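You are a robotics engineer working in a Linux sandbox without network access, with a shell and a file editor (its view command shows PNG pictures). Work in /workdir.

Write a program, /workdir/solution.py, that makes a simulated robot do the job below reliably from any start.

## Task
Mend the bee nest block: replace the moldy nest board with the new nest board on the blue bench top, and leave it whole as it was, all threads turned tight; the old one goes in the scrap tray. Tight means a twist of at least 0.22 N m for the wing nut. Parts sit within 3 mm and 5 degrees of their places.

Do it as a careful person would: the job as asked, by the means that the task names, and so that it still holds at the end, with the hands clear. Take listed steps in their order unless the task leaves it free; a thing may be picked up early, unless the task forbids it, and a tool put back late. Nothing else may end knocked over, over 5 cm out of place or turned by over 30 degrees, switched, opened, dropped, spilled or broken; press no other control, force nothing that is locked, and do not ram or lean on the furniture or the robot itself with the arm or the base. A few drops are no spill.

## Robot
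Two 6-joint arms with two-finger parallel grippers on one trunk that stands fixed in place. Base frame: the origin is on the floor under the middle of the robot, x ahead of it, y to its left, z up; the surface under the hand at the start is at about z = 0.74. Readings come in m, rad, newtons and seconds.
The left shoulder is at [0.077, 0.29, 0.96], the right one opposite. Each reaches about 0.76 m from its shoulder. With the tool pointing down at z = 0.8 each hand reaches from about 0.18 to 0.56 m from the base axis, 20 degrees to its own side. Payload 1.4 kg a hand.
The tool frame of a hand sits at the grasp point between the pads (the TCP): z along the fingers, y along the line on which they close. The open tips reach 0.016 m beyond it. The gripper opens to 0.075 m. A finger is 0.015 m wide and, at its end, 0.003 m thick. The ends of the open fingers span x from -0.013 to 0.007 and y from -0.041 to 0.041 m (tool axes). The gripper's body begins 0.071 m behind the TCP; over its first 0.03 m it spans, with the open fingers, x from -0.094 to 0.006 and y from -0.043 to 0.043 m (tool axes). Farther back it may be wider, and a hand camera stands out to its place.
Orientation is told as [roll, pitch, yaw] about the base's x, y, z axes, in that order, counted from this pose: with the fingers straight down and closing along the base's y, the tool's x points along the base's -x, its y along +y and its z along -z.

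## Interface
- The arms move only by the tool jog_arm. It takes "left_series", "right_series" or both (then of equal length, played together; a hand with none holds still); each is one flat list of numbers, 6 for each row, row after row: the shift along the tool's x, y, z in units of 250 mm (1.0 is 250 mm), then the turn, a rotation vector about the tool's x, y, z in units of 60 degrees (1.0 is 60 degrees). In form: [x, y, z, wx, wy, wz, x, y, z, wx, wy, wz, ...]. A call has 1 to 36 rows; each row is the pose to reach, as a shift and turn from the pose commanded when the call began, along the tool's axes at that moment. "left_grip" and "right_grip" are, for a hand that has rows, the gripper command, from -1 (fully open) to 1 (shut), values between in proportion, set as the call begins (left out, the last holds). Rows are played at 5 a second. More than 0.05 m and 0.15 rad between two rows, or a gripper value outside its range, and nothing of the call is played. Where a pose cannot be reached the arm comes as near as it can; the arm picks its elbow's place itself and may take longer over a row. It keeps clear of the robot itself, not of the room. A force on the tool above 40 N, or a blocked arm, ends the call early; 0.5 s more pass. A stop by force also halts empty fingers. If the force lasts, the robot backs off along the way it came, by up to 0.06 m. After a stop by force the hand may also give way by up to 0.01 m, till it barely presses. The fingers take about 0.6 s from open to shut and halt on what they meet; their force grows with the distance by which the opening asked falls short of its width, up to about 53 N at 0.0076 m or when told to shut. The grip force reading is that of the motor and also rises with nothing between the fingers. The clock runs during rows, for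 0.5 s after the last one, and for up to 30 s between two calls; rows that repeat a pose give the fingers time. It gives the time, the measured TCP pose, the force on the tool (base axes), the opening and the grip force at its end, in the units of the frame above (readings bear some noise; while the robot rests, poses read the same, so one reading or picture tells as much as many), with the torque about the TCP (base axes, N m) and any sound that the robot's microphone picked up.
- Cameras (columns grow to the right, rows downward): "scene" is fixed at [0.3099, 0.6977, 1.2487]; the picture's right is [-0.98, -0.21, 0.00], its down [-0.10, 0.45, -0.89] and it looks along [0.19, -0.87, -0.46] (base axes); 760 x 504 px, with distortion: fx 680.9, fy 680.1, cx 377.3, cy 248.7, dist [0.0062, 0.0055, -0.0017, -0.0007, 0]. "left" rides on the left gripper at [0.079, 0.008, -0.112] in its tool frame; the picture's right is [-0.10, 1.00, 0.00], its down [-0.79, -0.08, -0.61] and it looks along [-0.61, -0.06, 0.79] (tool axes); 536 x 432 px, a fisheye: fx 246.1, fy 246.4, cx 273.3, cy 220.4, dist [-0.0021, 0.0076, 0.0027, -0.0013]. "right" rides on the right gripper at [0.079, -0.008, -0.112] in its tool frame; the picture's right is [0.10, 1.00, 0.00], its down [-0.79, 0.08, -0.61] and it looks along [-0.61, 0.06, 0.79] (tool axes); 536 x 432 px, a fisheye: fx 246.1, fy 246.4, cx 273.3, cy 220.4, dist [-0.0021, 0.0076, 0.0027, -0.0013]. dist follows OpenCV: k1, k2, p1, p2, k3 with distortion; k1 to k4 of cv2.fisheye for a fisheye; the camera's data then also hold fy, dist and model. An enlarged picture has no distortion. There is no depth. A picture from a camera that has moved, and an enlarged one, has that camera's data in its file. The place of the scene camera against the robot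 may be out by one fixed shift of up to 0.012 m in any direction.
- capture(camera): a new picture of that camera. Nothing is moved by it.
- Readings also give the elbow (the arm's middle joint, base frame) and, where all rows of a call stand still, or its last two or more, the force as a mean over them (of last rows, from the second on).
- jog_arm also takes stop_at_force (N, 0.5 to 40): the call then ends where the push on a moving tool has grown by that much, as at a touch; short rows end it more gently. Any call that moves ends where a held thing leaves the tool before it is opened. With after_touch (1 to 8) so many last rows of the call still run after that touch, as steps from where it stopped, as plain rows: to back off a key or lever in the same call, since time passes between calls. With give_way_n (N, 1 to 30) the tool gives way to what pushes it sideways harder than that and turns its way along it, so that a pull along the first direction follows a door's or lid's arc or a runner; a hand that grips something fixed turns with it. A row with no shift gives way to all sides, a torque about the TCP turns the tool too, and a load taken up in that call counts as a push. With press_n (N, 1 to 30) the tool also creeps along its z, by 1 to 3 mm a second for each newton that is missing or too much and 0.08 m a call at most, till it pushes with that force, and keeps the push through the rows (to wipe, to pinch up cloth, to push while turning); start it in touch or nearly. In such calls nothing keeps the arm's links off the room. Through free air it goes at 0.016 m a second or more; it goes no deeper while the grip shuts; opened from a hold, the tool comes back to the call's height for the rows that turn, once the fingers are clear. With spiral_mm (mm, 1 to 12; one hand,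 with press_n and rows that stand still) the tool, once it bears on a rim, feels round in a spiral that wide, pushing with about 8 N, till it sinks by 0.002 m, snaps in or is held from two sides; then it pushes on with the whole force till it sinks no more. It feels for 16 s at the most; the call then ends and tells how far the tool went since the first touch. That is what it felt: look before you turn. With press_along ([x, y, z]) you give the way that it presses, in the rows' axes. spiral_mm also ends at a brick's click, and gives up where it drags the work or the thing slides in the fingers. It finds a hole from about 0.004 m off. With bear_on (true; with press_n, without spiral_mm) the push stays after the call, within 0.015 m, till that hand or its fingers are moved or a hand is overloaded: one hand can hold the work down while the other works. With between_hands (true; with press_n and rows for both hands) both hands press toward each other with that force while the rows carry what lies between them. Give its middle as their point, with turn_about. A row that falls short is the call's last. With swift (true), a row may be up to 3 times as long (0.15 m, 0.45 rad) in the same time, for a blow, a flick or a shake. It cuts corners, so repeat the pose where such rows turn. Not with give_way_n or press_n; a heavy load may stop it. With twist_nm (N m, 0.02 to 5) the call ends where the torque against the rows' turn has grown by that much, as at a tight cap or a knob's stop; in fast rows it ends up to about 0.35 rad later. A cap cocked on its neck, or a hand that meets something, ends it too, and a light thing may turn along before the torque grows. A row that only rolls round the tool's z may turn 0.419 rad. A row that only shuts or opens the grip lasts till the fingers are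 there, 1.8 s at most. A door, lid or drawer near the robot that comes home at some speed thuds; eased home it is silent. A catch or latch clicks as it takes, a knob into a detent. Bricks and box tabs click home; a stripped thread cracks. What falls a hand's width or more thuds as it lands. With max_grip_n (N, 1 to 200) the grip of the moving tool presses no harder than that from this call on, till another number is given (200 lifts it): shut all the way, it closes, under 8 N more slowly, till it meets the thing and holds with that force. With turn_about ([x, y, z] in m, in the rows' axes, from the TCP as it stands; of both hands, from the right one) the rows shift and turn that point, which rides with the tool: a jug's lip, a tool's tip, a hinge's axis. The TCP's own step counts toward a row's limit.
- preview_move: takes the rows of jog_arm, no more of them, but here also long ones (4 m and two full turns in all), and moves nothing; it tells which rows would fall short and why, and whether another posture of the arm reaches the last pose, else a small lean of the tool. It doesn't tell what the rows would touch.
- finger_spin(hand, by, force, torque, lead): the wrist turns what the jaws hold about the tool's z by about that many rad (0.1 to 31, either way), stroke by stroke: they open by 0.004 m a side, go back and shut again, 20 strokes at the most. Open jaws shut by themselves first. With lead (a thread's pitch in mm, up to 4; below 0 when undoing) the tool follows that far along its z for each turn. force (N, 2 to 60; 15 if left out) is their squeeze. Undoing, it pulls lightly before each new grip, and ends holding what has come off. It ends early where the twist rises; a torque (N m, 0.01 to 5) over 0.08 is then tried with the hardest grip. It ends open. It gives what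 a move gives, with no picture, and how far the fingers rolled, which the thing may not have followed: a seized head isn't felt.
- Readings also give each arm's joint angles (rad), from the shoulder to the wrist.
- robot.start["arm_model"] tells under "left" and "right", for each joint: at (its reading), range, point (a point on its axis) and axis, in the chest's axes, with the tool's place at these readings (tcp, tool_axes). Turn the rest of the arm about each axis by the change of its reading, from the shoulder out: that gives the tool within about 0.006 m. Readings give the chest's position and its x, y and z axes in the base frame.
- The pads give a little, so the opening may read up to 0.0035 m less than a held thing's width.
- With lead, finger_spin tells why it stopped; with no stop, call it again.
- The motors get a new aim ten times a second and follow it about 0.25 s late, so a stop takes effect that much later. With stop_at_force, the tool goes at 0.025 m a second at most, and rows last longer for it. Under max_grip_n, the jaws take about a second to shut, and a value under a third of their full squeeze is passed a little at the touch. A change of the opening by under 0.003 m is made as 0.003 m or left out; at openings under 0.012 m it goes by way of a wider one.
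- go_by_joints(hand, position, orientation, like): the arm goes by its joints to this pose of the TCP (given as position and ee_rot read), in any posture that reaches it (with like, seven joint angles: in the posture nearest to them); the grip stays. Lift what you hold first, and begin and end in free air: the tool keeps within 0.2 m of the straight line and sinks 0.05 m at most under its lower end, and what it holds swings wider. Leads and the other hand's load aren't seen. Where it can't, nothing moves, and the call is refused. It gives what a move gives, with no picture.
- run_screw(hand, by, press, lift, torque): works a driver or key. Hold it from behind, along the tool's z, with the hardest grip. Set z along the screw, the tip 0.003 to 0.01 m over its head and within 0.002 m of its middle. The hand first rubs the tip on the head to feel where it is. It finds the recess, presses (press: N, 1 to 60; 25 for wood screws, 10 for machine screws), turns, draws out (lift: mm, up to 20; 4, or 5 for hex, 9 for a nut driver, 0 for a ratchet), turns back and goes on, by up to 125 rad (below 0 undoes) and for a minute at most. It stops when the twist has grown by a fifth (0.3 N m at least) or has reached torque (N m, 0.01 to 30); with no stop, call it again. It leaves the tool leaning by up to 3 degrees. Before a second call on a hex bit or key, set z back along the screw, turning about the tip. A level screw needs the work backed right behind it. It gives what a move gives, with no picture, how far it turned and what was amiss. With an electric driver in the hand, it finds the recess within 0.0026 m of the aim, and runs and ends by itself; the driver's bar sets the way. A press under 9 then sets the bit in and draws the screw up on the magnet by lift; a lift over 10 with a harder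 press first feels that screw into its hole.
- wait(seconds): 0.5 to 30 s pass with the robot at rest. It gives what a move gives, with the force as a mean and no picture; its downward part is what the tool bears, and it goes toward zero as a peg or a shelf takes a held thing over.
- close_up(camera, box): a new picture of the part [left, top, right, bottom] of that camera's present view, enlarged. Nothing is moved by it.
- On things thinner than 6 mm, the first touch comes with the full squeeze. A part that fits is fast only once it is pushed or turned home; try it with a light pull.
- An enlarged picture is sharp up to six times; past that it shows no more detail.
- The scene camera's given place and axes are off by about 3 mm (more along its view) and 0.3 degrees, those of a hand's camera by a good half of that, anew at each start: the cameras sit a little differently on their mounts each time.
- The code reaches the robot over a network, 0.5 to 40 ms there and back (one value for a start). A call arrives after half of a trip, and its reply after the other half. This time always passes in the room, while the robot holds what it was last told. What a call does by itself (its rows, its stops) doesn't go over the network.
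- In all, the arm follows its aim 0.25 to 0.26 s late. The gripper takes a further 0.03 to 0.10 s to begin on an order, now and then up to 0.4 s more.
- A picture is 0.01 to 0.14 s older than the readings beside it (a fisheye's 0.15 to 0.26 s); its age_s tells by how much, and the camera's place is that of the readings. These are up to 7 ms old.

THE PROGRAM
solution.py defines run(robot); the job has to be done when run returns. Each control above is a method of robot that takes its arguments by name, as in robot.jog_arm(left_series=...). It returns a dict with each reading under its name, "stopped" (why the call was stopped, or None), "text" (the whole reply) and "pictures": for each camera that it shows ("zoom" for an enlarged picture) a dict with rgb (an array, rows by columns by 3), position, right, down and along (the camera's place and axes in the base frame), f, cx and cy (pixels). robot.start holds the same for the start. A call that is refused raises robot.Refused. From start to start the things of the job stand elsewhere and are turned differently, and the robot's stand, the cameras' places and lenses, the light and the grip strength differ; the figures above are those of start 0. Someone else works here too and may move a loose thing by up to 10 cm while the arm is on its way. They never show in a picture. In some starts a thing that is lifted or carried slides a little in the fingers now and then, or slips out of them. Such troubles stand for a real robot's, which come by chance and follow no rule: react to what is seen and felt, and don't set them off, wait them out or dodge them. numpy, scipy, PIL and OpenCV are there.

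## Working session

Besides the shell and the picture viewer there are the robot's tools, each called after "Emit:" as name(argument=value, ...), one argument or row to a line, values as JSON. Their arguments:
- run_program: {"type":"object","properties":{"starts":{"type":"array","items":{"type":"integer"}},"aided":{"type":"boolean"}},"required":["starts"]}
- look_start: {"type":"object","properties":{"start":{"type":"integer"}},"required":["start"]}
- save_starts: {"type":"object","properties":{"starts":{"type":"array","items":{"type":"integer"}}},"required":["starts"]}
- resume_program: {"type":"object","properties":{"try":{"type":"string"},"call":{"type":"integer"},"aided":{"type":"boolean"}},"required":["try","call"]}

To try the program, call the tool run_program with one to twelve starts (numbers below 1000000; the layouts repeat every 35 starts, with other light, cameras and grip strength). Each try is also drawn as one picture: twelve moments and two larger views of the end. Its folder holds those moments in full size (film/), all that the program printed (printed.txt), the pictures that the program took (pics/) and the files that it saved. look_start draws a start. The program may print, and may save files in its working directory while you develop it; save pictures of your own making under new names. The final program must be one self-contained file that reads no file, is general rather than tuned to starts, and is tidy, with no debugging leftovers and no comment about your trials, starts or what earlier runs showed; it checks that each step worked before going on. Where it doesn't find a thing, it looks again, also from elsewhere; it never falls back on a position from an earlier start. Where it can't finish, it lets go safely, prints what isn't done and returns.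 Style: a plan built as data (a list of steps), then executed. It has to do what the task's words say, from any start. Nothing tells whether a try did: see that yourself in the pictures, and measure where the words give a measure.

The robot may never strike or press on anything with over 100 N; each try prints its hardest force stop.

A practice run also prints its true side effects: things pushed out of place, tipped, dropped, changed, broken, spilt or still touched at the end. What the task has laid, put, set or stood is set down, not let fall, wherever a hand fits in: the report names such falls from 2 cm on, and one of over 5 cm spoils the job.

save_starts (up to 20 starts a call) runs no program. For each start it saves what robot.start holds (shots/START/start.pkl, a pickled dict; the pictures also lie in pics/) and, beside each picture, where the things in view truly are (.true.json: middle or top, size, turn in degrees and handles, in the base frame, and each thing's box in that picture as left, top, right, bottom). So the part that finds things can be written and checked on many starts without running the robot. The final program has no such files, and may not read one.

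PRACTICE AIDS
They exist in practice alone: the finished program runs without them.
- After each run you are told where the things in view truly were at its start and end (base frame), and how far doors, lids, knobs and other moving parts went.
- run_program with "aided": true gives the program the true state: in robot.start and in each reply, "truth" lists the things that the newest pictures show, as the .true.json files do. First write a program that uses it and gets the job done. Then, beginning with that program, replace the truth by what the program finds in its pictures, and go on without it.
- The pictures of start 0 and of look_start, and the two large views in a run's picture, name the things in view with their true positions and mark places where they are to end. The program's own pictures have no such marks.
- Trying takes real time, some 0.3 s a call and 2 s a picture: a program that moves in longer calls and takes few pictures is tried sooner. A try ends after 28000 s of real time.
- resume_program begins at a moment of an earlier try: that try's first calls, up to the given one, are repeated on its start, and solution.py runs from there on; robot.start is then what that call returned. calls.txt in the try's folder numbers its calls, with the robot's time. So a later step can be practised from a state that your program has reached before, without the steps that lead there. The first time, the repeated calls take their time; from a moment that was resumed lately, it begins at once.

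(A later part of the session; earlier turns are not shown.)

```bash
cd /workdir/dev; cat src/i_job.py
```

```text
# ---------------------------------------------------------------- the job

LOOKOUTS = [(0.3, 0.17, 0), (0.27, 0.34, 20), (0.33, 0.06, -22), (0.36, 0.25, 0), (0.2, 0.14, -15)]  # m, m, degrees
TRAY_SPOTS = [(0, 0), (12, 0), (-12, 0), (0, 10), (0, -10), (10, 10), (-10, 10), (10, -10), (-10, -10)]  # mm, degrees
ATTEMPTS = 24


class Job(Hands):
    """The steps of the plan. Each can be run again after a trouble, and goes on from where things are."""

    def __init__(self, robot):
        super().__init__(robot)
        self.moldy = None
        self.home = Place(self.belief, np.eye(4))

    def lookouts(self, arms, places):
        return [(arm, hand_over(level(x, y * arm.sign, 0.99, yaw * DEG * arm.sign), 17 * DEG))
                for arm in arms for x, y, yaw in places]

    def lookouts_over_block(self, arms):
        """Arms and poses for seeing what the block hides from the other lookouts."""
        T = self.block.pose()
        ways = [(arm, hand_over(level(*T[:2, 3], 0.95, arm.chain.bearing(T) + turn * DEG), -15 * DEG))
                for arm in arms for turn in (-110, 110)]
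        return [(arm, tool) for arm, tool in ways if arm.slack(tool) > 0.02]

    def look_from(self, arm, tool):
        self.open_hand(arm)
        self.travel(arm, tool)
        return self.look_round(arm)

    def survey(self):
        """Find every thing and the free room on the bench, from more lookouts if need be."""
        shots = []
        for places in (LOOKOUTS[:2], LOOKOUTS[2:]):
            if not shots or self.lost() or not all(arm.calibrated for arm in self.arms):
                shots += [(arm, self.look_from(arm, tool)) for arm, tool in self.lookouts(self.arms, places)]
        self.check_found()
        self.map = Map([arm.view(*shot) for arm, shot in shots], self.standing())

    def check_found(self):
        self.vain_searches = self.vain_searches + 1 if self.lost() else 0
        if self.lost():
            raise Trouble("cannot find " + " or ".join(thing.name for thing in self.lost()))

    def dark_board(self):
        """The board in the block whose side is far darker than the others, if there is one."""
        for place in LOOKOUTS:
            for arm, tool in self.lookouts(self.arms[::-1], [place]):
                self.look_from(arm, tool)
                eye = inv(self.block.pose()) @ arm.camera()
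                if abs(eye[1, 3]) > 0.1 and self.locate(arm, self.foot, 1 * MM, demand=LENIENT):
                    shades = self.shades(arm)
                    return self.layers[shades.argmin()] if np.diff(np.sort(shades))[0] > 0.4 else None
        raise Trouble("cannot see the side of the block")

    def find_moldy(self):
        self.moldy = self.dark_board()
        if self.moldy is None:
            raise Trouble("no board looks moldy")
        self.moldy.name, self.moldy.hue, self.new.seat = "the moldy board", None, self.moldy.seat

    def watch_block(self):
        """Measure the block with the fixed camera, with the nearer arm back where it was out of its sight."""
        arm = max(self.arms, key=lambda arm: arm.sign * self.onlooker.camera()[1, 3])
        self.travel(arm, arm.first_pose)
        self.locate(self.onlooker, self.foot, 0, demand=LENIENT)

    def note_home(self):
        self.watch_block()
        self.belief.copy(self.block.index, self.home.index)

    def bring_block_near(self):
        self.shift_block(self.best_work_pose())

    def block_off_by(self, T):
        """How far the rods are from where they would be with the block at a pose."""
        seats = np.array([nut.seat for nut in self.nuts])
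        return distance(self.block.pose() @ seats, T @ seats).max()

    def has_block_strayed(self):
        """Whether the block has turned or slid from where it was put, and out of easy reach."""
        return (self.meant_pose is not None and self.block_off_by(self.meant_pose) > 10 * MM
                and self.work_merit(self.block.pose()) < 0.2)

    def take_off_nut(self, nut):
        wrench = Wrench(self, nut)
        if nut.base is self.block:
            wrench.unscrew()
        self.stand_up(nut)
        if not self.is_on_bench(nut):
            self.lay_down(nut, wrench.ways_to_hold())

    def lay_aside(self, layer, support):
        """Move a layer from the rods onto the one that was laid aside before it, or else to a free spot."""
        on_top = support and raised(support.pose(), support.size[2])
        if self.is_on_bench(layer) or support and self.is_at_rest(layer) and distance(layer.pose(), on_top) < 15 * MM:
            return
        if self.is_hemmed_in(layer):
            return self.drag(layer)
        merit, arm, grasp, target = self.best_transfer(layer, both_ways(on_top), support.base) if support else NO_WAY
        if merit < 0.1:
            return self.lay_down(layer, self.ways_onward(layer, (self.block.pose() @ layer.seat)[None], self.block))
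        self.take(arm, layer, grasp)
        self.set_down(layer, target)

    def in_tray(self, board):
        return self.is_at_rest(board) and self.height_of(board) < 10 * MM and self.tray.is_under(board.corners())

    def scrap(self, board):
        if self.in_tray(board):
            return
        spots = both_ways(np.array([level(x * MM, 0, TRAY_FLOOR, yaw * DEG) for x, yaw in TRAY_SPOTS]))
        target = self.bring(board, self.tray.pose() @ spots, self.tray.base)
        arm, spot = board.base, inv(self.tray.pose()) @ target
        self.travel(arm, raised(target, 70 * MM) @ inv(board.offset))
        self.look(arm, self.tray, 3 * MM)
        self.set_down(board, self.tray.pose() @ spot)
        if not self.in_tray(board):
            raise Trouble(f"{board.name} is not in the tray")

    def is_seated(self, layer):
        return layer.base is self.block and abs(self.height_of(layer) - layer.seat[2, 3]) < 3 * MM

    def put_on(self, layer):
        if self.is_seated(layer):
            return
        if layer.kind == "flipped":
            self.turn_over(layer)
        seat = self.block.pose() @ layer.seat
        target = self.bring(layer, both_ways(seat) if layer is self.new else seat[None], self.block)
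        arm = layer.base
        self.thread(layer, target, layer.seat[2, 3])
        if self.height_of(layer) - layer.seat[2, 3] > 3 * MM:
            raise Trouble(f"{layer.name} is not down on its seat")
        arm.relax()
        arm.grip(FULL_OPENING)
        layer.attach(self.block, layer.seat)
        self.withdraw(arm, self.headroom(seat, self.block))
        self.look(arm, self.foot)

    def fetch_nut(self, wrench):
        """Get a loose nut into the hand that is to turn it, by way of the other hand if need be."""
        nut, arm, ways = wrench.nut, wrench.arm, wrench.ways_to_hold()

        def merits():
            return self.merit(nut.pose()[None], ways[0], nut.base)[self.arms.index(arm), :, 0]

        self.stand_up(nut)
        if nut.base is arm and abs(tilt_of(nut.offset) - tilt_of(wrench.grasp)) < 3 * DEG:
            return
        if nut.base in self.arms or merits().max() < 0.1:
            self.lay_down(nut, ways)
        self.take(arm, nut, ways[0][merits().argmax()])

    def screw_on(self, nut):
        wrench = Wrench(self, nut)
        if nut.base is self.block:
            wrench.come(TIGHTEN)
        else:
            self.fetch_nut(wrench)
            wrench.start_thread()
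        wrench.run_down()
        wrench.leave()

    def tighten(self, nut):
        wrench = Wrench(self, nut)
        wrench.come(TIGHTEN)
        wrench.tighten()
        wrench.leave()

    def return_block(self):
        """Put the block where it stood at first, each time allowing for half of the last miss."""
        allowance = np.zeros(6)
        for k in range(6):
            self.watch_block()
            off = self.block_off_by(self.home.pose())
            if off < 1.6 * MM or k == 5:
                break
            if k and off < 8 * MM:
                allowance += as_six(inv(self.block.pose()) @ self.home.pose()) / 2
            self.shift_block(self.home.pose() @ nudge(allowance))
        if off > 15 * MM:
            raise Trouble("the block is not back in its place")

    def inspect(self):
        if self.dark_board():
            raise Trouble("there is still a dark board in the block")

    def free_hand(self, arm):
        """Take a hand up from whatever it was at, with its part if it still has it and that comes along."""
        arm.relax()
        part = self.held(arm)
        if part and self.in_fingers(part) and self.is_over_rods(part) and self.height_of(part) < ROD_TOP:
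            try:
                self.glide(part, ROD_TOP + 3 * MM)
            except Trouble:
                self.lose(part)
        elif part and not self.in_fingers(part):
            self.lose(part)
        if not self.held(arm):
            self.open_hand(arm)
        if arm.pose()[2, 3] < 0.92:
            self.withdraw(arm, 0.92 - arm.pose()[2, 3])

    def empty_hands(self):
        for arm in self.arms:
            if self.held(arm):
                self.lay_down(self.held(arm))

    def recover(self, afresh):
        """After a trouble: free the hands and find what is not where it was; to begin afresh, lay down what is held."""
        for arm in self.arms:
            self.free_hand(arm)
        free = sorted((arm for arm in self.arms if not self.held(arm)), key=lambda arm: arm.pose()[2, 3])
        self.block.loosen(2 * MM)
        for part in self.lost():
            if part.base is self.block and not self.foot.missing:
                self.spot_on_rods(free[0], part)
        if self.lost():
            self.look_round(free[0])
        if not self.map:
            return
        for arm, tool in (self.lookouts(free, LOOKOUTS[:2]) + self.lookouts_over_block(free)
                          + self.lookouts(free, LOOKOUTS[2:])):
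            if self.lost():
                self.look_from(arm, tool)
        self.check_found()
        if afresh:
            self.empty_hands()
        if not any(map(self.held, self.arms)) and self.has_block_strayed():
            self.shift_block(self.meant_pose)

    def stop_work(self):
        for arm in self.arms:
            self.free_hand(arm)
        self.empty_hands()

    def stand_clear(self):
        for arm in self.arms:
            if self.held(arm):
                self.let_go(self.held(arm))
            self.free_hand(arm)
        for arm in self.arms:
            self.park(arm)


def first_steps(job):
    return [("find the things on the bench", job.survey),
            ("tell which board is moldy", job.find_moldy),
            ("note where the block stands", job.note_home)]


def repair_steps(job):
    above = job.layers[:job.layers.index(job.moldy):-1]
    return [("bring the block within easy reach", job.bring_block_near),
            *[(f"take off {nut.name}", job.take_off_nut, nut) for nut in job.nuts],
            *[(f"lay {layer.name} aside", job.lay_aside, layer, support)
              for layer, support in zip(above, [None, *above])],
            ("put the moldy board in the scrap tray", job.scrap, job.moldy),
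            *[(f"put {layer.name} on the block", job.put_on, layer) for layer in [job.new, *above[::-1]]],
            *[(f"screw {nut.name} on", job.screw_on, nut) for nut in job.nuts],
            *[(f"tighten {nut.name}", job.tighten, nut) for nut in job.nuts],
            *[(f"check that {nut.name} is still tight", job.tighten, nut) for nut in job.nuts],
            ("put the block back in its place", job.return_block),
            ("look the block over", job.inspect)]


def last_steps(job):
    return [("put down whatever is still held", job.stop_work),
            ("take the hands away", job.stand_clear)]


def execute(job, plan, recovering=True):
    """Run the steps in their order, each until it has worked; tells whether all of them did."""
    for k, (what, action, *things) in enumerate(plan):
        for attempt in range(ATTEMPTS):
            try:
                if attempt and recovering:
                    job.recover(afresh=attempt % 4 == 0)
                action(*things)
                print("done:", what)
                break
            except Exception as trouble:
                print(f"trying to {what}: {trouble}")
        else:
            print("not done:", "; ".join(step[0] for step in plan[k:]))
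            return False
    return True


def run(robot):
    job = Job(robot)
    mended = execute(job, first_steps(job)) and execute(job, repair_steps(job))
    for step in last_steps(job):
        execute(job, [step], recovering=False)
    print("The nest block is mended." if mended else "The nest block is not mended.")
```

```bash
cd /workdir/dev; cat src/h_hands.py
```

```text
# ---------------------------------------------------------------- handling

HOVER = 4.5 * MM
AIMS = np.array([(0, 0, 0), (0, 0, 0), (0, 0, 0), (1, 0, 0), (-1, 0, 0), (0, 1, 0), (0, -1, 0),
                 (0, 0, 14), (0, 0, -14), (2, 0, 0), (-2, 0, 0)]) * MM


class Hands(Planner):
    """Taking, carrying and putting down. Each method checks its work and raises Trouble if it failed."""

    def park(self, arm):
        goal = hand_over(level(0.2, 0.42 * arm.sign, 0.99, 30 * DEG * arm.sign))
        if distance(arm.pose(), goal) > 50 * MM:
            arm.run_along(self.best_trail(arm, goal), FAST)

    def travel(self, arm, goal):
        self.park(arm.partner)
        arm.run_along(self.best_trail(arm, goal), STEADY if self.held(arm) else FAST)
        if distance(arm.pose(), goal) > 35 * MM:
            arm.anchor()
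            raise Trouble(f"something holds the {arm.side} arm back")

    def open_hand(self, arm, opening=FULL_OPENING):
        if abs(arm.opening - opening) > 2 * MM:
            arm.grip(opening)

    def withdraw(self, arm, height):
        """Go straight up, by this much or as far as the arm reaches."""
        poses = np.array([raised(arm.pose(), share * height) for share in np.linspace(1, 0, 11)])
        arm.line(poses[(arm.slack(poses) > min(0, arm.slack(poses[-1]) - 0.01)).argmax()], STEADY / 2)

    def close_on(self, arm, part, grasp, opening=FULL_OPENING):
        """Bring the fingers round a standing part and shut them."""
        witness, planned = self.foot if part.base is self.block else part, part.pose()
        self.failed_grasps.append(planned @ grasp)
        self.open_hand(arm, opening)
        self.travel(arm, raised(planned @ grasp, self.headroom(planned, part.base)))
        self.look(arm, witness, 2 * MM)
        if distance(planned, part.pose()) > 25 * MM:
            raise Trouble(f"{part.name} has moved")
        arm.line(raised(part.pose() @ grasp, 22 * MM), STEADY / 2)
        self.look(arm, witness)
        arm.line(part.pose() @ grasp)
        self.look(arm, witness, 0.5 * MM)
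        goal = part.pose() @ grasp
        if distance(arm.pose(), goal) > BLOCKED or not arm.settle(goal, 1.3 * MM):
            raise Trouble(f"the fingers did not get round {part.name}")
        if part.kind == "toppled":
            arm.dip(6 * MM)
        arm.grip(0)

    def grasp(self, arm, part, grasp):
        self.close_on(arm, part, grasp)
        if abs(arm.opening - part.size[1]) > 5 * MM:
            (self.foot if part.base is self.block else part).missing = True
            raise Trouble(f"the fingers missed {part.name}")
        self.failed_grasps.pop()

    def take(self, arm, part, grasp):
        """Lift a part clear of where it is, unless it is in the hand already."""
        if part.base is arm:
            return
        place = part.base
        self.grasp(arm, part, grasp)
        offset = inv(arm.pose()) @ part.pose()
        offset[1, 3] = 0
        part.attach(arm, offset)
        if place is self.block:
            self.glide(part, ROD_TOP + 3 * MM)
        self.withdraw(arm, 14 * MM if place is self.block else 35 * MM)
        self.gauge_held(part)

    def lower(self, part, target):
        """Lower a held part until it rests at about this pose."""
        arm = part.base
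        self.failed_spots.append(target)
        for gap in (22 * MM, 6 * MM):
            arm.line(raised(target, gap) @ inv(part.offset), rest=1)
            if part.pose()[2, 3] > target[2, 3] + gap + 7 * MM:
                raise Trouble(f"something is in the way of {part.name}")
        arm.settle(raised(target, 6 * MM) @ inv(part.offset), 3 * MM)
        for depth in np.array([4, 8, 12]) * MM:
            arm.line(raised(target, -depth) @ inv(part.offset), CREEP, push=TOUCH)
            if part.pose()[2, 3] - target[2, 3] + depth > 2.5 * MM:
                break
        else:
            raise Trouble(f"nothing bears {part.name}")
        self.failed_spots.pop()

    def let_go(self, part):
        """Lower a held part onto whatever is below it, and leave it there."""
        arm, before = part.base, np.inf
        while -4 * MM < self.height_of(part) < before - 4 * MM:
            before = self.height_of(part)
            arm.line(raised(arm.pose(), -10 * MM), push=TOUCH)
        arm.relax()
        arm.grip(FULL_OPENING)
        self.lose(part)
        self.withdraw(arm, 60 * MM)

    def set_down(self, part, target):
        """Stand a held part at a pose, and see that it stays there."""
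        arm = part.base
        self.travel(arm, raised(target, 40 * MM) @ inv(part.offset))
        self.gauge_held(part)
        self.lower(part, target)
        self.check_grip(part)
        resting = level(*part.pose()[:2, 3], target[2, 3], yaw_of(part.pose()))
        arm.relax()
        arm.grip(FULL_OPENING)
        if tilt_of(target) > 45 * DEG:
            part.kind, resting = "nut", self.fallen(part, part.pose() @ ON_SIDE)
        self.put(part, resting, 2 * MM)
        self.withdraw(arm, 40 * MM)
        self.look(arm, part, 2 * MM)

    def lay_down(self, part, onward=None):
        """Move a part to a free spot of the bench."""
        _, arm, grasp, spot = self.best_spot(part, onward)
        self.take(arm, part, grasp)
        self.set_down(part, spot)

    def on_rods(self, part, height):
        """The tool's pose with a held part in line with the rods, the way round that it is now."""
        turn = yaw_of(part.pose()) - yaw_of(self.block.pose())
        turn -= 0 if part.kind == "nut" else wrap(turn, np.pi)
        return self.block.pose() @ level(part.seat[0, 3], 0, height, turn) @ inv(part.offset)

    def glide(self, part, height):
        """Slide a held part up or down the rods, in short steps, never forcing it."""
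        arm, way, sticking = part.base, np.sign(height - self.height_of(part)), 0
        while way * (height - self.height_of(part)) > 2.5 * MM:
            before = self.height_of(part)
            step = 13 * MM if way > 0 else min(before - height, 13 * MM)
            arm.line(self.on_rods(part, before + way * step), SLOW, push=TOUCH, rest=1)
            if way * (self.height_of(part) - before) < step / 2 - 1.5 * MM:
                arm.relax()
                sticking += 1
                if sticking > 6:
                    raise Trouble(f"{part.name} sticks on the rods")
                self.sight(part)

    def sight(self, part):
        """Measure how a held part sits in the fingers and where the block is."""
        arm = part.base
        self.gauge_held(part)
        self.look(arm, self.foot)

    def line_up(self, part, aim):
        """Bring a held part to where a dip lands its holes on the tips of the rods."""
        arm = part.base
        goal = self.on_rods(part, ROD_TOP - 0.5 * MM) @ part.offset @ level(aim[0], aim[1], 0, aim[2])
        holes = [(0, 0, 0)] if part.kind == "nut" else [(-ROD_X, 0, 0), (ROD_X, 0, 0)]
        tolerance = np.array([0.1, 0.1, 0.1, 15, 15, 50 if part.kind == "nut" else 2]) * MM
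        for _ in range(8):
            drop = part.pose()[2, 3] - goal[2, 3]
            landing = arm.chain.forward(arm.dipped(drop)) @ part.offset
            miss = np.linalg.norm((carry(landing, holes) - carry(goal, holes))[:, :2], axis=1).max()
            if miss < 0.45 * MM and 1.5 * MM < drop < 9 * MM and tilt_of(landing) < 1.5 * DEG:
                break
            by_wrist = arm.chain.approach(arm.dipped(drop), goal, tolerance, np.array([1e-5, 1, 1e-5, 1, 1, 1]),
                                          part.offset)
            if tilt_of(arm.chain.forward(by_wrist) @ part.offset) > 1.2 * DEG or not 2.5 * MM < drop < 9 * MM:
                posture = arm.chain.inverse(goal @ inv(part.offset))
                posture[1] += HOVER / arm.chain.jacobian(posture)[2, 1]
                arm.line(arm.chain.forward(posture), rest=1)
            else:
                by_wrist[:3] = arm.joints()[:3]
                arm.follow(by_wrist[None], push=TOUCH)
        return part.pose()[2, 3] - goal[2, 3]

    def slips_on(self, part):
        """Whether light dips take a held part from the tips of the rods down onto them."""
        for k in range(8):
            before = self.height_of(part)
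            part.base.dip(3.5 * MM)
            if self.height_of(part) < ROD_TOP - 4.5 * MM:
                return True
            if k and self.height_of(part) > before - 0.6 * MM:
                break
        return False

    def thread(self, part, target, height):
        """Take a held part over the rods, turned like the target, and down them to a height."""
        arm = part.base
        self.travel(arm, raised(target, BENCH_Z + ROD_TOP + 18 * MM - target[2, 3]) @ inv(part.offset))
        self.sight(part)
        arm.line(self.on_rods(part, ROD_TOP + HOVER + 1.5 * MM))
        for aim in AIMS:
            self.line_up(part, aim)
            self.sight(part)
            arm.dip(self.line_up(part, aim) + 3 * MM)
            if self.slips_on(part):
                break
            arm.dip(self.height_of(part) - ROD_TOP - HOVER)
        else:
            raise Trouble(f"{part.name} does not go onto the rods")
        self.glide(part, height + 2 * MM)
        arm.line(self.on_rods(part, height - 3 * MM), CREEP, push=TOUCH)
        self.check_grip(part)

    def drag(self, layer):
        """Slide a layer over the bench to where it can be taken, with the shut fingers pressed on it."""
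        arm, touch, goal = self.best_drag(layer)
        self.close_on(arm, layer, touch, 0)
        try:
            for T in (layer.pose(), goal):
                arm.line(raised(T @ touch, -9 * MM), push=-4 * UP)
        finally:
            self.put(layer, self.fallen(layer, arm.pose() @ inv(touch)), 5 * MM)
            self.withdraw(arm, 45 * MM)
        self.open_hand(arm)
        self.look(arm, layer, 5 * MM)

    def slide_free(self, part):
        for _ in range(3):
            if self.is_hemmed_in(part):
                self.drag(part)

    def bring(self, part, targets, place):
        """Get a part into a hand that can take it to one of the targets, and give that target."""
        self.slide_free(part)
        merit, arm, grasp, target = self.best_transfer(part, targets, place)
        if merit < 0.25:
            detour, other, first_grasp, spot = self.best_spot(part, self.ways_onward(part, targets, place))
            if detour > merit + 0.1:
                self.take(other, part, first_grasp)
                self.set_down(part, spot)
                merit, arm, grasp, target = self.best_transfer(part, targets, place)
        if merit < -0.25:
            raise Trouble(f"no hand can take {part.name} to its place")
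        self.take(arm, part, grasp)
        return target

    def turn_over(self, board):
        """Lay a flipped board on its other face.

        Held by one end, it is tilted past upright, set on its far end and lowered, pivoting in a light grip.
        """
        grasps, arcs = ways_to_turn_over()
        for last_try in (False, True):
            self.slide_free(board)
            spots, at_end = self.spots_to_turn_over(board, arcs)
            merit = np.minimum(self.merit(board.pose()[None], grasps, board.base)[..., 0], at_end)
            if board.base not in self.arms and merit.max() > 0.2:
                break
            if last_try:
                raise Trouble(f"no hand can turn {board.name} over")
            self.lay_down(board, (grasps, at_end, np.zeros(len(grasps))))
        a, g = np.unravel_index(merit.argmax(), merit.shape)
        arm, arc = self.arms[a], spots[a, g] @ arcs[g]
        self.grasp(arm, board, grasps[g])
        board.attach(arm, inv(grasps[g]))
        self.withdraw(arm, 35 * MM)
        self.travel(arm, raised(arc[0], 25 * MM))
        arm.line(raised(arc[0], -3 * MM), push=TOUCH)
        self.check_grip(board)
        board.kind = "board"
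        self.put(board, spots[a, g], 10 * MM)
        arm.grip(BOARD[1] - 2 * MM)
        arm.follow(arm.chain.inverse(raised(arc, -2 * MM)), push=-2 * UP)
        arm.relax()
        self.open_hand(arm)
        self.withdraw(arm, 50 * MM)
        self.look(arm, board, 5 * MM)

    def rescue(self, nut):
        """Move a nut from a tight spot to open ground. Where the block leaves no room for that, push it aside."""
        if self.best_pinch(nut)[0] < 0.1:
            self.shift_block(self.best_work_pose(nut))
        merit, arm, grasp = self.best_pinch(nut)
        if merit < -0.2:
            nut.missing = True
            raise Trouble(f"no hand can get at {nut.name}")
        self.close_on(arm, nut, grasp, NARROW)
        nut.attach(arm, inv(grasp))
        self.withdraw(arm, 25 * MM)
        if arm.opening < 1.5 * MM:
            raise Trouble(f"the fingers missed {nut.name}")
        grasps, costs, _ = grasps_of(nut.kind)
        spot = self.best_spot(nut, (grasps, np.ones((2, len(grasps))), costs))[3]
        self.travel(arm, raised(spot, 25 * MM) @ grasp)
        self.lower(nut, spot)
        self.put(nut, spot, 5 * MM)
        self.open_hand(arm, NARROW)
        self.withdraw(arm, 60 * MM)
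        self.look(arm, nut, 5 * MM)

    def stand_up(self, nut):
        """See that a loose nut stands upright and within reach.

        A toppled one is taken by the tips of its wings and rolled: from its wings onto its hub, and from
        there until it tips onto its foot.
        """
        low_down = nut.base not in self.arms and self.height_of(nut) < FOOT[2] + 2 * MM
        if low_down and self.ease(nut, nut.pose()[None]) < 0.2:
            self.rescue(nut)
        onto_hub = pose(turn=(0, 28 * DEG, 0))
        onto_foot = turned(pose((0, 0, 3.5 * MM), (0, -43 * DEG, 0)), 90 * DEG) @ inv(ON_SIDE)
        for _ in range(3):
            if nut.kind == "nut":
                return
            spots = both_ways(self.free_spots(nut, 45 * MM)[:1000:7])
            spot = self.bring(nut, spots @ onto_foot, None) @ inv(onto_foot)
            on_wings = tilt_of(nut.seen @ ON_SIDE) > tilt_of(ON_SIDE) + 6 * DEG
            self.set_down(nut, spot @ (onto_hub if on_wings else onto_foot))
        raise Trouble(f"{nut.name} does not stand up")

    def shift_block(self, goal):
        """Take the block by its top layer to a pose: just off the bench if it is bolted, else sliding."""
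        self.meant_pose = goal
        if np.allclose(goal, self.block.pose()):
            return
        top, bolted = self.stack()[-1], all(nut.base is self.block for nut in self.nuts)
        lift, weight = bolted * 5 * MM, bolted * BLOCK_WEIGHT * UP
        grasps, costs, _ = grasps_of(top.kind)
        ends = np.array([top.pose(), goal @ top.offset])
        merit = self.merit(ends, grasps, self.block).min(2) - costs - 8 * np.abs(grasps[:, 0, 3])
        a, g = np.unravel_index(merit.argmax(), merit.shape)
        arm = self.arms[a]
        self.grasp(arm, top, grasps[g])
        offset = inv(arm.pose()) @ self.block.pose()
        try:
            arm.line(raised(arm.pose(), lift), CREEP, push=weight)
            arm.line(raised(goal, lift) @ inv(offset), SLOW, push=weight)
            arm.settle(raised(goal, 0.6 * lift) @ inv(offset), 1.5 * MM, push=weight)
            arm.line(raised(goal, -2 * MM) @ inv(offset), CREEP, push=TOUCH)
        finally:
            self.block.move(arm.pose() @ offset)
            self.block.loosen(2 * MM)
        self.open_hand(arm)
        self.withdraw(arm, 45 * MM)
        self.look(arm, self.foot, 2 * MM)


# ---------------------------------------------------------------- turning a wing nut

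QUARTER = 90 * DEG
LOOSEN, TIGHTEN = 1, -1
LIGHT_GRIP = NUT[1] - 4 * MM
NEAR_SEAT = 1.7 * MM  # a nut that shows no higher than this may be touching the roof
HOLD_DOWN = -12  # N on a seated nut, so that the block does not turn along
TIGHT_READING = 0.4  # N m at the wrist: the 0.22 that is asked for, the joint's own friction and a margin


class Wrench:
    """A hand that turns a nut in half turns. Headings are counted from the middle of its stroke."""

    def __init__(self, hands, nut):
        self.hands, self.nut = hands, nut
        _, self.arm, self.grasp, self.middle = hands.best_wrench(hands.block.pose() @ nut.seat)

    def ways_to_hold(self):
        """The grasps with which this hand can bring the nut to its rod, with their merits and costs."""
        merits = np.where([[arm is self.arm] * 2 for arm in self.hands.arms], 1.0, -9.0)
        return both_ways(np.eye(4)) @ self.grasp, merits, np.zeros(2)

    def rise(self):
        return self.hands.height_of(self.nut) - SEAT

    def heading(self):
        return wrap(yaw_of(self.arm.pose() @ inv(self.grasp)) - self.middle)

    def nut_at(self, heading, rise):
        return level(*(self.hands.block.pose() @ self.nut.seat)[:3, 3] + rise * UP, self.middle + heading)

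    def tool(self, heading, rise):
        return self.nut_at(heading, rise) @ self.grasp

    def start(self, way):
        """The heading, as far back as can be, at which the fingers fit beside the wings."""
        wings = way * (yaw_of(self.nut.pose()) - self.middle)
        return way * max(wrap(wings + 30 * DEG, np.pi) - 30 * DEG, -QUARTER)

    def sweep(self, heading, pace, lead=0.0, **options):
        first, rise = self.heading(), self.rise()
        turns = eased(abs(heading - first) / pace) * (heading - first)
        poses = [self.tool(first + turn, rise + lead * turn / (2 * np.pi)) for turn in turns]
        return self.arm.follow(self.arm.chain.inverse(poses), **options)

    def come(self, way):
        """Bring the open fingers round the nut."""
        self.hands.open_hand(self.arm)
        self.hands.travel(self.arm, self.tool(self.start(way), self.rise() + 35 * MM))
        self.hands.look(self.arm, self.hands.foot, 2 * MM)
        self.hands.gauge_nut(self.arm, self.nut, search=True)
        self.arm.line(self.tool(self.heading(), self.rise()))

    def engage(self, way, opening):
        """Swing the open fingers back and close them on the nut."""
        self.hands.open_hand(self.arm)
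        for _ in range(3):
            if abs(self.start(way) - self.heading()) > 12 * DEG:
                self.sweep(self.start(way), 0.3)
            self.hands.gauge_nut(self.arm, self.nut)
            if abs(self.start(way) - self.heading()) <= 12 * DEG:
                break
        self.arm.settle(self.tool(self.heading(), self.rise()), 1.3 * MM, rest=1)
        self.arm.grip(opening)
        if abs(self.arm.opening - NUT[1]) > 5 * MM:
            raise Trouble(f"the fingers missed {self.nut.name}")

    def turn(self, heading, pace, push, **options):
        """Turn the gripped nut, pushing it up or down the while; False if the twist stopped it."""
        first = self.heading()
        done = self.sweep(heading, pace, PITCH, rest=1, push=push * UP, **options)
        turn = self.heading() - first
        self.nut.offset = turned(raised(self.nut.offset, PITCH * turn / (2 * np.pi)), turn)
        return done

    def comes_free(self):
        """Pull lightly at the gripped nut; whether it slides up its rod while the block stays down."""
        hands, arm, low = self.hands, self.arm, self.arm.pose()
        arm.line(raised(low, 7 * MM), CREEP, push=TOUCH)
        if arm.pose()[2, 3] - low[2, 3] < 3.5 * MM:
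            return False
        fit = hands.fit(arm, hands.foot, hands.block.pose(), six(2 * MM, 0.015))
        return not fit or carry(arm.camera() @ fit.pose, [self.nut.seat[:3, 3]])[0, 2] < BENCH_Z + SEAT + 3 * MM

    def unscrew(self):
        """Turn the nut off its thread and lift it from the rod. Where it binds, it could take the block along."""
        self.come(LOOSEN)
        for _ in range(24):
            seated = self.rise() < NEAR_SEAT
            self.engage(LOOSEN, 0 if seated else LIGHT_GRIP)
            held, last = inv(self.arm.pose()) @ self.nut.pose(), self.rise() > THREAD_LENGTH - 0.7 * MM
            pace, push, limit = (0.12, -8, 0.8) if seated else (0.12, 0, 0.1) if last else (0.2, 0, 0.2)
            self.turn(QUARTER, pace, push, twist_nm=limit)
            if last and self.comes_free():
                self.nut.attach(self.arm, held)
                self.arm.grip(0)
                self.hands.glide(self.nut, ROD_TOP + 3 * MM)
                self.hands.withdraw(self.arm, 14 * MM)
                return self.hands.gauge_held(self.nut)
        raise Trouble(f"{self.nut.name} does not come off")

    def start_thread(self):
        """Set the held nut on its rod and give it a first half turn."""
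        self.hands.thread(self.nut, self.nut_at(QUARTER, 0), SEAT + THREAD_LENGTH)
        turn = yaw_of(self.nut.pose()) - yaw_of(self.hands.block.pose())
        self.nut.attach(self.hands.block, level(self.nut.seat[0, 3], 0, SEAT + THREAD_LENGTH, turn))
        self.arm.grip(LIGHT_GRIP)
        self.turn(-QUARTER, 0.2, -2.5, twist_nm=0.2)

    def run_down(self):
        """Turn the nut down until it touches the roof."""
        for _ in range(24):
            self.engage(TIGHTEN, LIGHT_GRIP)
            if self.rise() > NEAR_SEAT:
                self.turn(-QUARTER, 0.2, -2.5 * (self.rise() > THREAD_LENGTH - 1.2 * MM), twist_nm=0.2)
            elif not self.turn(-QUARTER, 0.08, HOLD_DOWN, twist_nm=0.1):
                return
        raise Trouble(f"{self.nut.name} does not run down")

    def tighten(self):
        """Turn the seated nut on in small steps until it is tight."""
        for _ in range(5):
            self.engage(TIGHTEN, 0)
            heading, twists = self.heading() - 5 * DEG, [0, 0]
            while heading > -SWEEP:
                self.turn(heading, 0.1, HOLD_DOWN)
                twists.append(abs(self.arm.twist))
                if np.mean(twists[-3:]) > TIGHT_READING or np.mean(twists[-2:]) > 1.15 * TIGHT_READING:
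                    return
                heading -= (10 if len(twists) > 4 and twists[-1] < 0.28 else 4) * DEG
        raise Trouble(f"{self.nut.name} does not get tight")

    def leave(self):
        self.arm.relax()
        self.hands.open_hand(self.arm)
        self.hands.gauge_nut(self.arm, self.nut)
        self.hands.withdraw(self.arm, 35 * MM)
        if self.rise() > NEAR_SEAT:
            raise Trouble(f"{self.nut.name} is not down on the roof")
```

```bash
cd /workdir/dev; cat src/f_scene.py
```

```text
# ---------------------------------------------------------------- the things, and looking at them

LAYERS = ("board", "flipped", "roof")
UPRIGHT = {"flipped": "board", "toppled": "nut"}
QUALITY = {"foot": 0.55, "board": 0.56, "flipped": 0.6, "roof": 0.56, "tray": 0.56, "nut": 0.45, "toppled": 0.42}
LENIENT, CONVINCING = 0.66, 0.6
VAGUENESS = {"nut": np.array([0.3, 0.3, 5, 100, 100, 30]) * MM, "toppled": np.array([1, 1, 3, 300, 400, 60]) * MM,
             "tray": six(4 * MM, 0.02), "askew": np.array([1, 1, 4, 40, 40, 10]) * MM}
LEEWAY = {"nut": (0, 0, 0.25), "toppled": (0.15, 0.25, 0.15), "askew": (0.03, 0.02, 0.01)}
WIDE = np.array([10 * MM, 10 * MM, 8 * MM, 0.04, 0.04, 0.08])
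AS_IT_IS = [np.eye(4)]
ANY_TURN = [level(0, 0, 0, yaw * DEG) for yaw in range(0, 180, 20)]
SLIGHT_TURNS = [level(0, 0, 0, yaw * DEG) for yaw in (0, -10, 10)]
LEANING = [pose((0, 0, 10 * MM), np.array(tilt) * way * DEG) for tilt in ((14, 0, 0), (28, 0, 0), (0, 10, 0))
           for way in (-1, 1)]
BRIDGING = [level(0, 0, TRAY[2], yaw * DEG) for yaw in (0, -10, 10)]


class Place:
    """Where on the bench something of this length stands: x, y and yaw, as entries of the belief."""

    def __init__(self, belief, T, length=FOOT[0]):
        self.belief, self.length = belief, length
        self.index = belief.add(np.zeros(3), np.zeros(3))
        self.move(T)

    def pose(self, entries=None):
        x, y, yaw = self.belief.mean[self.index] if entries is None else entries
        return level(x, y, BENCH_Z, yaw)

    def move(self, T):
        self.belief.mean[self.index] = [*T[:2, 3], yaw_of(T)]

    def loosen(self, doubt):
        self.belief.loosen(self.index, [doubt, doubt, 2 * doubt / self.length])


class Thing:
    """A thing at an offset from its base, which is a place or the arm that holds it.

    `seat` is its pose in the whole block and `seen` the pose in which it showed last; `missing` tells that it
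    has yet to be seen where it is thought to be, and `propped` that it has fallen onto the edges of other things.
    A nut that lies on its side is of the kind "toppled", a nest board with its grooves down of the kind "flipped".
    """

    def __init__(self, name, kind, seat=None):
        self.name, self.kind, self.seat, self.hue = name, kind, seat, HUES.get(kind)
        self.base, self.offset, self.missing, self.propped, self.seen = None, np.eye(4), True, False, None

    @property
    def size(self):
        return SIZES[self.kind]

    def manner(self):
        """Its kind, or that it does not rest squarely."""
        return "askew" if self.propped or tilt_of(self.offset) > 1 * DEG else self.kind

    def pose(self):
        return self.base.pose() @ self.offset

    def corners(self):
        return carry(self.pose(), box(self.size))

    def attach(self, base, offset):
        self.base, self.offset, self.missing, self.propped = base, offset, False, False

    def is_under(self, points):
        return (np.abs(carry(inv(self.pose()), points)[:, :2]) < self.size[:2] / 2).all()


class Scene:
    """The things of the job, and what the cameras tell of them."""

    def __init__(self, robot):
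        self.belief = Belief()
        self.arms = [Arm(robot, side, self.belief) for side in ("left", "right")]
        self.arms[0].partner, self.arms[1].partner = self.arms[::-1]
        self.onlooker = Onlooker(robot, self.belief)
        self.block = Place(self.belief, np.eye(4))
        self.foot = Thing("the block", "foot", np.eye(4))
        self.layers = [Thing(f"nest board {k + 1}", "board", level(0, 0, FOOT[2] + k * BOARD[2], 0))
                       for k in range(BOARD_COUNT)]
        self.layers.append(Thing("the roof", "roof", level(0, 0, SEAT - ROOF[2], 0)))
        self.nuts = [Thing(f"wing nut {k + 1}", "nut", level(x, 0, SEAT, 90 * DEG))
                     for k, x in enumerate((ROD_X, -ROD_X))]
        self.new, self.tray = Thing("the new nest board", "board"), Thing("the scrap tray", "tray")
        self.things = [self.foot, *self.layers, *self.nuts, self.new, self.tray]
        for part in (self.foot, *self.layers, *self.nuts):
            part.attach(self.block, part.seat)
        self.foot.missing, self.map, self.vain_searches = True, None, 0

    def known(self):
        return [thing for thing in self.things if not thing.missing]

    def lost(self):
        return [thing for thing in self.things if thing.missing]

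    def standing(self):
        return [thing for thing in self.known() if isinstance(thing.base, Place)]

    def held(self, arm):
        return next((thing for thing in self.things if thing.base is arm), None)

    def stack(self):
        """The layers that are on the rods, from the bottom up."""
        layers = [thing for thing in self.known() if thing.base is self.block and thing.kind in LAYERS]
        return sorted(layers, key=lambda layer: layer.offset[2, 3])

    def height_of(self, part):
        return part.pose()[2, 3] - BENCH_Z

    def is_at_rest(self, part):
        return part.base is not self.block and part.base not in self.arms and part.manner() == part.kind

    def is_on_bench(self, part):
        return self.is_at_rest(part) and self.height_of(part) < 2 * MM

    def fallen(self, part, T):
        """The pose in which a part rests straight below a pose."""
        floors = [other.pose()[2, 3] + (TRAY_FLOOR if other is self.tray else other.size[2])
                  for other in self.standing()
                  if other is not part and other not in self.nuts and other.is_under(T[None, :3, 3])]
        return level(*T[:2, 3], max(floors, default=BENCH_Z), yaw_of(T))

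    def put(self, thing, T, doubt):
        """Note that a thing stands by itself at about this pose."""
        place = self.block if thing is self.foot else Place(self.belief, T, thing.size[0])
        place.move(T)
        place.loosen(doubt)
        thing.attach(place, inv(place.pose()) @ T)

    def is_over_rods(self, part):
        return np.linalg.norm((inv(self.block.pose()) @ part.pose() - part.seat)[:2, 3]) < 10 * MM

    def lose(self, part):
        """Note that a part has left the fingers, and is to be looked for below them."""
        if self.is_over_rods(part) and part.kind not in UPRIGHT:
            part.attach(self.block, inv(self.block.pose()) @ part.pose())
        else:
            self.put(part, self.fallen(part, part.pose()), 10 * MM)
        part.missing = True

    def shape_of(self, thing):
        """A thing's shape and the things that it stands for. The block is blank where a slipped layer may be."""
        shape, stack = SHAPES[thing.kind], self.stack() if thing is self.foot else []
        if stack:
            shape += SHAPES[stack[-1].kind].at(stack[-1].offset)
        if len(stack) > 1:
            shape += cuboid(BOARD * [1, 1, len(stack) - 1]).at(stack[0].seat)
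        for part in self.lost() if stack else []:
            if part.base is self.block and part.kind in LAYERS:
                on_stack = raised(stack[-1].offset, stack[-1].size[2] - 1 * MM)
                shape += solid(np.vstack(carry(np.array([part.offset, on_stack]), box(part.size)))).blank(1 * MM)
        return shape, [thing, *stack]

    def fit(self, viewer, thing, T, spread, picture=None, stances=AS_IT_IS, demand=1.0):
        """A thing's pose in the camera's frame, from about T; None if the picture does not show it there."""
        shape, members = self.shape_of(thing)
        others = [BULK[other.kind].at(other.pose()) for other in self.known()
                  if other not in members and not (other.base is self.block and self.foot.missing)]
        hands = [hand_shape(arm.opening).at(arm.pose()) for arm in self.arms]
        cover = total(others).blank(0.4 * MM) + total(hands).blank(0.8 * MM)
        if picture is None:
            points = (shape.at(T) + cover).seen_from(viewer.camera()[:3, 3])[:, 0]
            if viewer.sees(points).sum() < FEWEST_MARKS:
                return None
            picture = viewer.photo(np.vstack([points + 2 * spread[:3] * way for way in (-1, 1)]))
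        fits = [fit_shape(picture, shape + cover.at(inv(G)), inv(viewer.camera()) @ G, spread) for G in T @ stances]
        best = max(filter(None, fits), key=lambda fit: fit.quality, default=None)
        return best if best and best.quality > demand * QUALITY[thing.kind] else None

    def mismatch(self, viewer, thing, seen):
        """The entries of the belief that decide where a standing thing shows, and how they miss the pose seen."""
        return (np.append(viewer.errors, thing.base.index),
                lambda x: as_six(inv(viewer.camera(x[:-3]) @ seen) @ thing.base.pose(x[-3:]) @ thing.offset))

    def learn(self, viewer, thing, fit):
        """Correct a standing thing's place, and the viewer's errors, by a fit; False if the two disagree."""
        thing.seen = viewer.camera() @ fit.pose
        same_way = np.cos(yaw_of(thing.seen) - yaw_of(thing.pose())) > 0
        noise = 2 * fit.covariance + np.diag(VAGUENESS.get(thing.manner(), six(0.25 * MM, 0.001)) ** 2)
        return self.belief.update(*self.mismatch(viewer, thing, turned(fit.pose, 0 if same_way else np.pi)), noise)

    def locate(self, viewer, thing, doubt, picture=None, demand=1.0):
        """Look for a standing thing near its known place, from which it may have moved by `doubt`."""
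        thing.base.loosen(doubt)
        index, miss = self.mismatch(viewer, thing, inv(viewer.camera()) @ thing.pose())
        _, _, covariance = self.belief.linearise(index, miss, self.belief.mean[index])
        spread = np.minimum(np.sqrt(np.diag(covariance)) + six(0.6 * MM, 0.002), WIDE)
        spread[3:] = np.maximum(spread[3:], LEEWAY.get(thing.manner(), 0))
        fit = self.fit(viewer, thing, thing.pose(), spread, picture, demand=demand)
        return fit is not None and self.learn(viewer, thing, fit)

    def look(self, arm, thing, doubt=1 * MM, picture=None):
        """Measure a standing thing; a second try allows for more, in its place and in the arm's errors."""
        if self.locate(arm, thing, doubt, picture):
            return
        self.belief.loosen(arm.bend, np.full(6, 2 * BEND))
        if not self.locate(arm, thing, 6 * MM, demand=LENIENT):
            thing.missing = True
            raise Trouble(f"{thing.name} is not where it was")

    def likely_poses(self, thing, view):
        """Where a view suggests that a thing stands, and where it was last thought to be."""
        others = [other for other in self.standing() if other not in (thing, self.tray)
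                  and not (other.base is self.block and (thing is self.foot or self.foot.missing))]
        cover = total(solid(other.corners()) for other in others).blank(4 * MM)
        faces = [(thing, 0)]
        if thing is self.foot:
            faces = [(top, top.offset[2, 3]) for top in self.stack()[-1:]] + faces
        elif thing.base and self.height_of(thing) > 10 * MM:
            faces.append((thing, self.fallen(thing, thing.pose())[2, 3] - BENCH_Z))
        near = thing.pose() if self.map else None
        maps = [(face, view.plane(floor + face.size[2] / 2, cover)) for face, floor in faces]
        if thing in self.nuts:
            ledge = gap_to_box(GRID + 10 * MM * UP, self.block.pose(), FOOT) < 0
            maps.append((thing, view.patch(ledge, FOOT[2] + 6 * MM, cover)))
        poses = [candidates(tone, face.size, face.hue, near) for face, tone in maps]
        if self.map:
            poses = [[T for T in some if distance(T, near) < 0.25 and self.map.gap(T[None, :3, 3]) > 0]
                     for some in poses]
        poses = [T for some in poses for T in some[:3]]
        if self.map or not thing.missing:
            poses.insert(0 if self.map else 1, thing.pose())
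        return poses if thing in (self.foot, self.tray) else [self.fallen(thing, T) for T in poses]

    def spot(self, arm, thing, view):
        """Look for a standing thing all over a view; a part may have fallen, and lie any way up or at a slant.

        Much looks a little like a nut, so a doubtful one counts only after whole searches have shown no better.
        """
        upright = UPRIGHT.get(thing.kind, thing.kind)
        ways, least = [(upright, SLIGHT_TURNS, WIDE)], 0
        if thing in self.nuts:
            least = CONVINCING - 0.05 * self.vain_searches
            ways = [("nut", ANY_TURN, np.array([4, 4, 2, 10, 10, 150]) * MM),
                    ("toppled", both_ways(np.array(ANY_TURN)), np.array([4, 4, 2, 150, 250, 150]) * MM)]
        elif self.map and thing.kind in LAYERS:
            ways.append((upright, LEANING + BRIDGING, WIDE * [1, 1, 1, 2, 1.5, 1]))
            if upright == "board":
                ways += [("flipped", stances, spread) for _, stances, spread in ways]
        doubtful = []
        for T, (kind, stances, spread) in itertools.product(self.likely_poses(thing, view), ways):
            thing.kind = kind
            fit = self.fit(arm, thing, T, spread, stances=stances)
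            if fit and kind == "flipped":  # the outline is the same either way up, so look for grooves in it
                thing.kind = upright
                grooved = self.fit(arm, thing, arm.camera() @ fit.pose, six(2 * MM, 0.02))
                fit, kind = (grooved, upright) if grooved else (fit, kind)
            if fit and least < fit.quality < CONVINCING:
                doubtful.append((fit, kind, T[2, 3]))
            elif fit and fit.quality >= CONVINCING and self.adopt(arm, thing, fit, kind, T[2, 3]):
                return True
        return any(self.adopt(arm, thing, *find) for find in sorted(doubtful, key=lambda find: -find[0].quality))

    def is_taken(self, T):
        """Whether a layer is known to lie at about this pose already; they all look alike."""
        core = carry(T, 0.4 * footprint(BOARD) + [0, 0, BOARD[2] / 2])
        return any(gap_to_box(core, other.pose(), other.size).min() < 0
                   for other in self.standing() if other.kind in LAYERS)

    def adopt(self, arm, thing, fit, kind, floor):
        """Take it that a fit shows a thing that rests at this height, unless the two disagree."""
        before, thing.kind = (thing.base, thing.offset, thing.missing, thing.propped), kind
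        if thing.missing:
            found = arm.camera() @ fit.pose
            if thing.base and thing.kind != "toppled" and np.cos(yaw_of(found) - yaw_of(thing.pose())) < 0:
                found = turned(found, np.pi)
            if thing.kind in LAYERS and self.is_taken(found):
                return False
            propped = self.map and thing.kind in LAYERS and (tilt_of(found) > 4 * DEG or found[2, 3] > floor + 11 * MM)
            self.put(thing, found if propped else level(*found[:2, 3], floor, yaw_of(found)), 50 * MM)
            thing.propped = bool(propped)
        if self.learn(arm, thing, fit):
            arm.calibrated |= thing is self.foot
            return True
        thing.base, thing.offset, thing.missing, thing.propped = before
        if thing is self.foot and (thing.missing or not arm.calibrated):
            self.belief.loosen(arm.offsets, np.full(6, 0.01))
        return False

    def spot_on_rods(self, arm, part):
        """Look for a part that was lost over the rods, at every height at which it can have stayed or jammed."""
        top, nut = [self.foot, *self.stack()][-1], part in self.nuts
        part.kind = UPRIGHT.get(part.kind, part.kind)
        lowest, yaw = top.offset[2, 3] + top.size[2], yaw_of(part.offset)
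        spread = np.array([1.5, 1.5, 3, 10, 20, 150] if nut else [1.5, 1.5, 3, 15, 60, 10]) * MM
        fits = [self.fit(arm, part, self.block.pose() @ level(part.seat[0, 3], 0, height, yaw), spread,
                         stances=ANY_TURN if nut else AS_IT_IS)
                for height in np.arange(lowest, ROD_TOP + 5 * MM, 9 * MM)]
        for fit in sorted(filter(None, fits), key=lambda fit: -fit.quality):
            found = inv(self.block.pose()) @ arm.camera() @ fit.pose
            if found[2, 3] > lowest - 4 * MM:
                stuck = found[2, 3] > lowest + 3 * MM
                upright = level(part.seat[0, 3], 0, found[2, 3] if stuck else lowest, yaw_of(found))
                part.attach(self.block, found if stuck and not nut else upright)
                return True
        return False

    def look_round(self, arm):
        """Look for the block and for all that is missing; gives the picture and the motors' angles."""
        shot = arm.photo(), arm.motors
        if not arm.fingers_found:
            arm.fingers_found = arm.find_fingers()
        self.spot(arm, self.foot, arm.view(*shot))
        for thing in self.lost():
            if thing is not self.foot and not (thing.base is self.block and self.spot_on_rods(arm, thing)):
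                self.spot(arm, thing, arm.view(*shot))
        return shot

    def in_fingers(self, part):
        return abs(part.base.opening - part.size[1]) < 5 * MM

    def check_grip(self, part):
        if not self.in_fingers(part):
            raise Trouble(f"{part.name} is not in the fingers")

    def gauge_held(self, part):
        """Measure how a part sits in the fingers."""
        self.check_grip(part)
        if part.kind == "toppled":
            return
        arm = part.base
        close = np.array([2.5 * MM, 0.6 * MM, 2 * MM, 0.012, 0.04, 0.15 if part.kind == "nut" else 0.01])
        fit = (self.fit(arm, part, part.pose(), close)
               or self.fit(arm, part, part.pose(), close * [4, 1, 3, 1, 5, 2], demand=LENIENT))
        if fit is None:
            raise Trouble(f"cannot make out {part.name} in the fingers")
        part.offset = inv(arm.pose()) @ arm.camera() @ fit.pose

    def gauge_nut(self, arm, nut, search=False):
        """Measure the block, and the turn and the height of a nut on its rod."""
        picture = arm.photo(carry(nut.pose(), corners((-0.04, -0.04, -0.005), (0.04, 0.04, 0.02))))
        self.look(arm, self.foot, picture=picture)
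        spread = np.array([0.5 * MM, 0.5 * MM, 1.5 * MM, 0.003, 0.003, 0.15])
        fit = (not search and self.fit(arm, nut, nut.pose(), spread, picture)
               or self.fit(arm, nut, nut.pose(), spread, picture, ANY_TURN, LENIENT))
        if fit is None:
            nut.missing = True
            raise Trouble(f"cannot make out {nut.name} on its rod")
        found = inv(self.block.pose()) @ arm.camera() @ fit.pose
        nut.offset = level(nut.seat[0, 3], 0, found[2, 3], yaw_of(found))

    def shades(self, arm):
        """How bright the side of each nest board in the block is."""
        picture = arm.photo(carry(self.block.pose(), box(np.append(ROOF[:2], SEAT))))
        seen = inv(arm.camera()) @ self.block.pose()
        side = np.sign(inv(seen)[1, 3]) * BOARD[1] / 2
        face = lattice(np.linspace(-0.06, 0.06, 30), [side], np.linspace(4, 11, 4) * MM).reshape(-1, 3)
        pixels = [picture.project(carry(seen @ board.seat, face)) for board in self.layers[:-1]]
        return np.median(tones(picture.colours(np.array(pixels))).sum(2), axis=1)

    def clearance(self, points, ignore=None):
        """How far points are from all that stands on the bench, but for what stands at one place."""
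        gaps = [gap_to_box(points, np.eye(4), ROBOT_STAND)] + ([self.map.gap(points)] if self.map else [])
        gaps += [np.linalg.norm(points[..., :2] - arm.chain.points[0, :2], axis=-1) - 0.07 for arm in self.arms]
        for thing in self.things:
            if isinstance(thing.base, Place) and not (ignore and distance(thing.base.pose(), ignore.pose()) < 25 * MM):
                gaps.append(gap_to_box(points, thing.pose(), thing.size))
                if thing is self.foot:
                    gaps.append(gap_to_box(points, thing.pose(), np.array([2 * ROD_X + 8 * MM, 20 * MM, ROD_TOP])))
        return np.min(gaps, 0)
```

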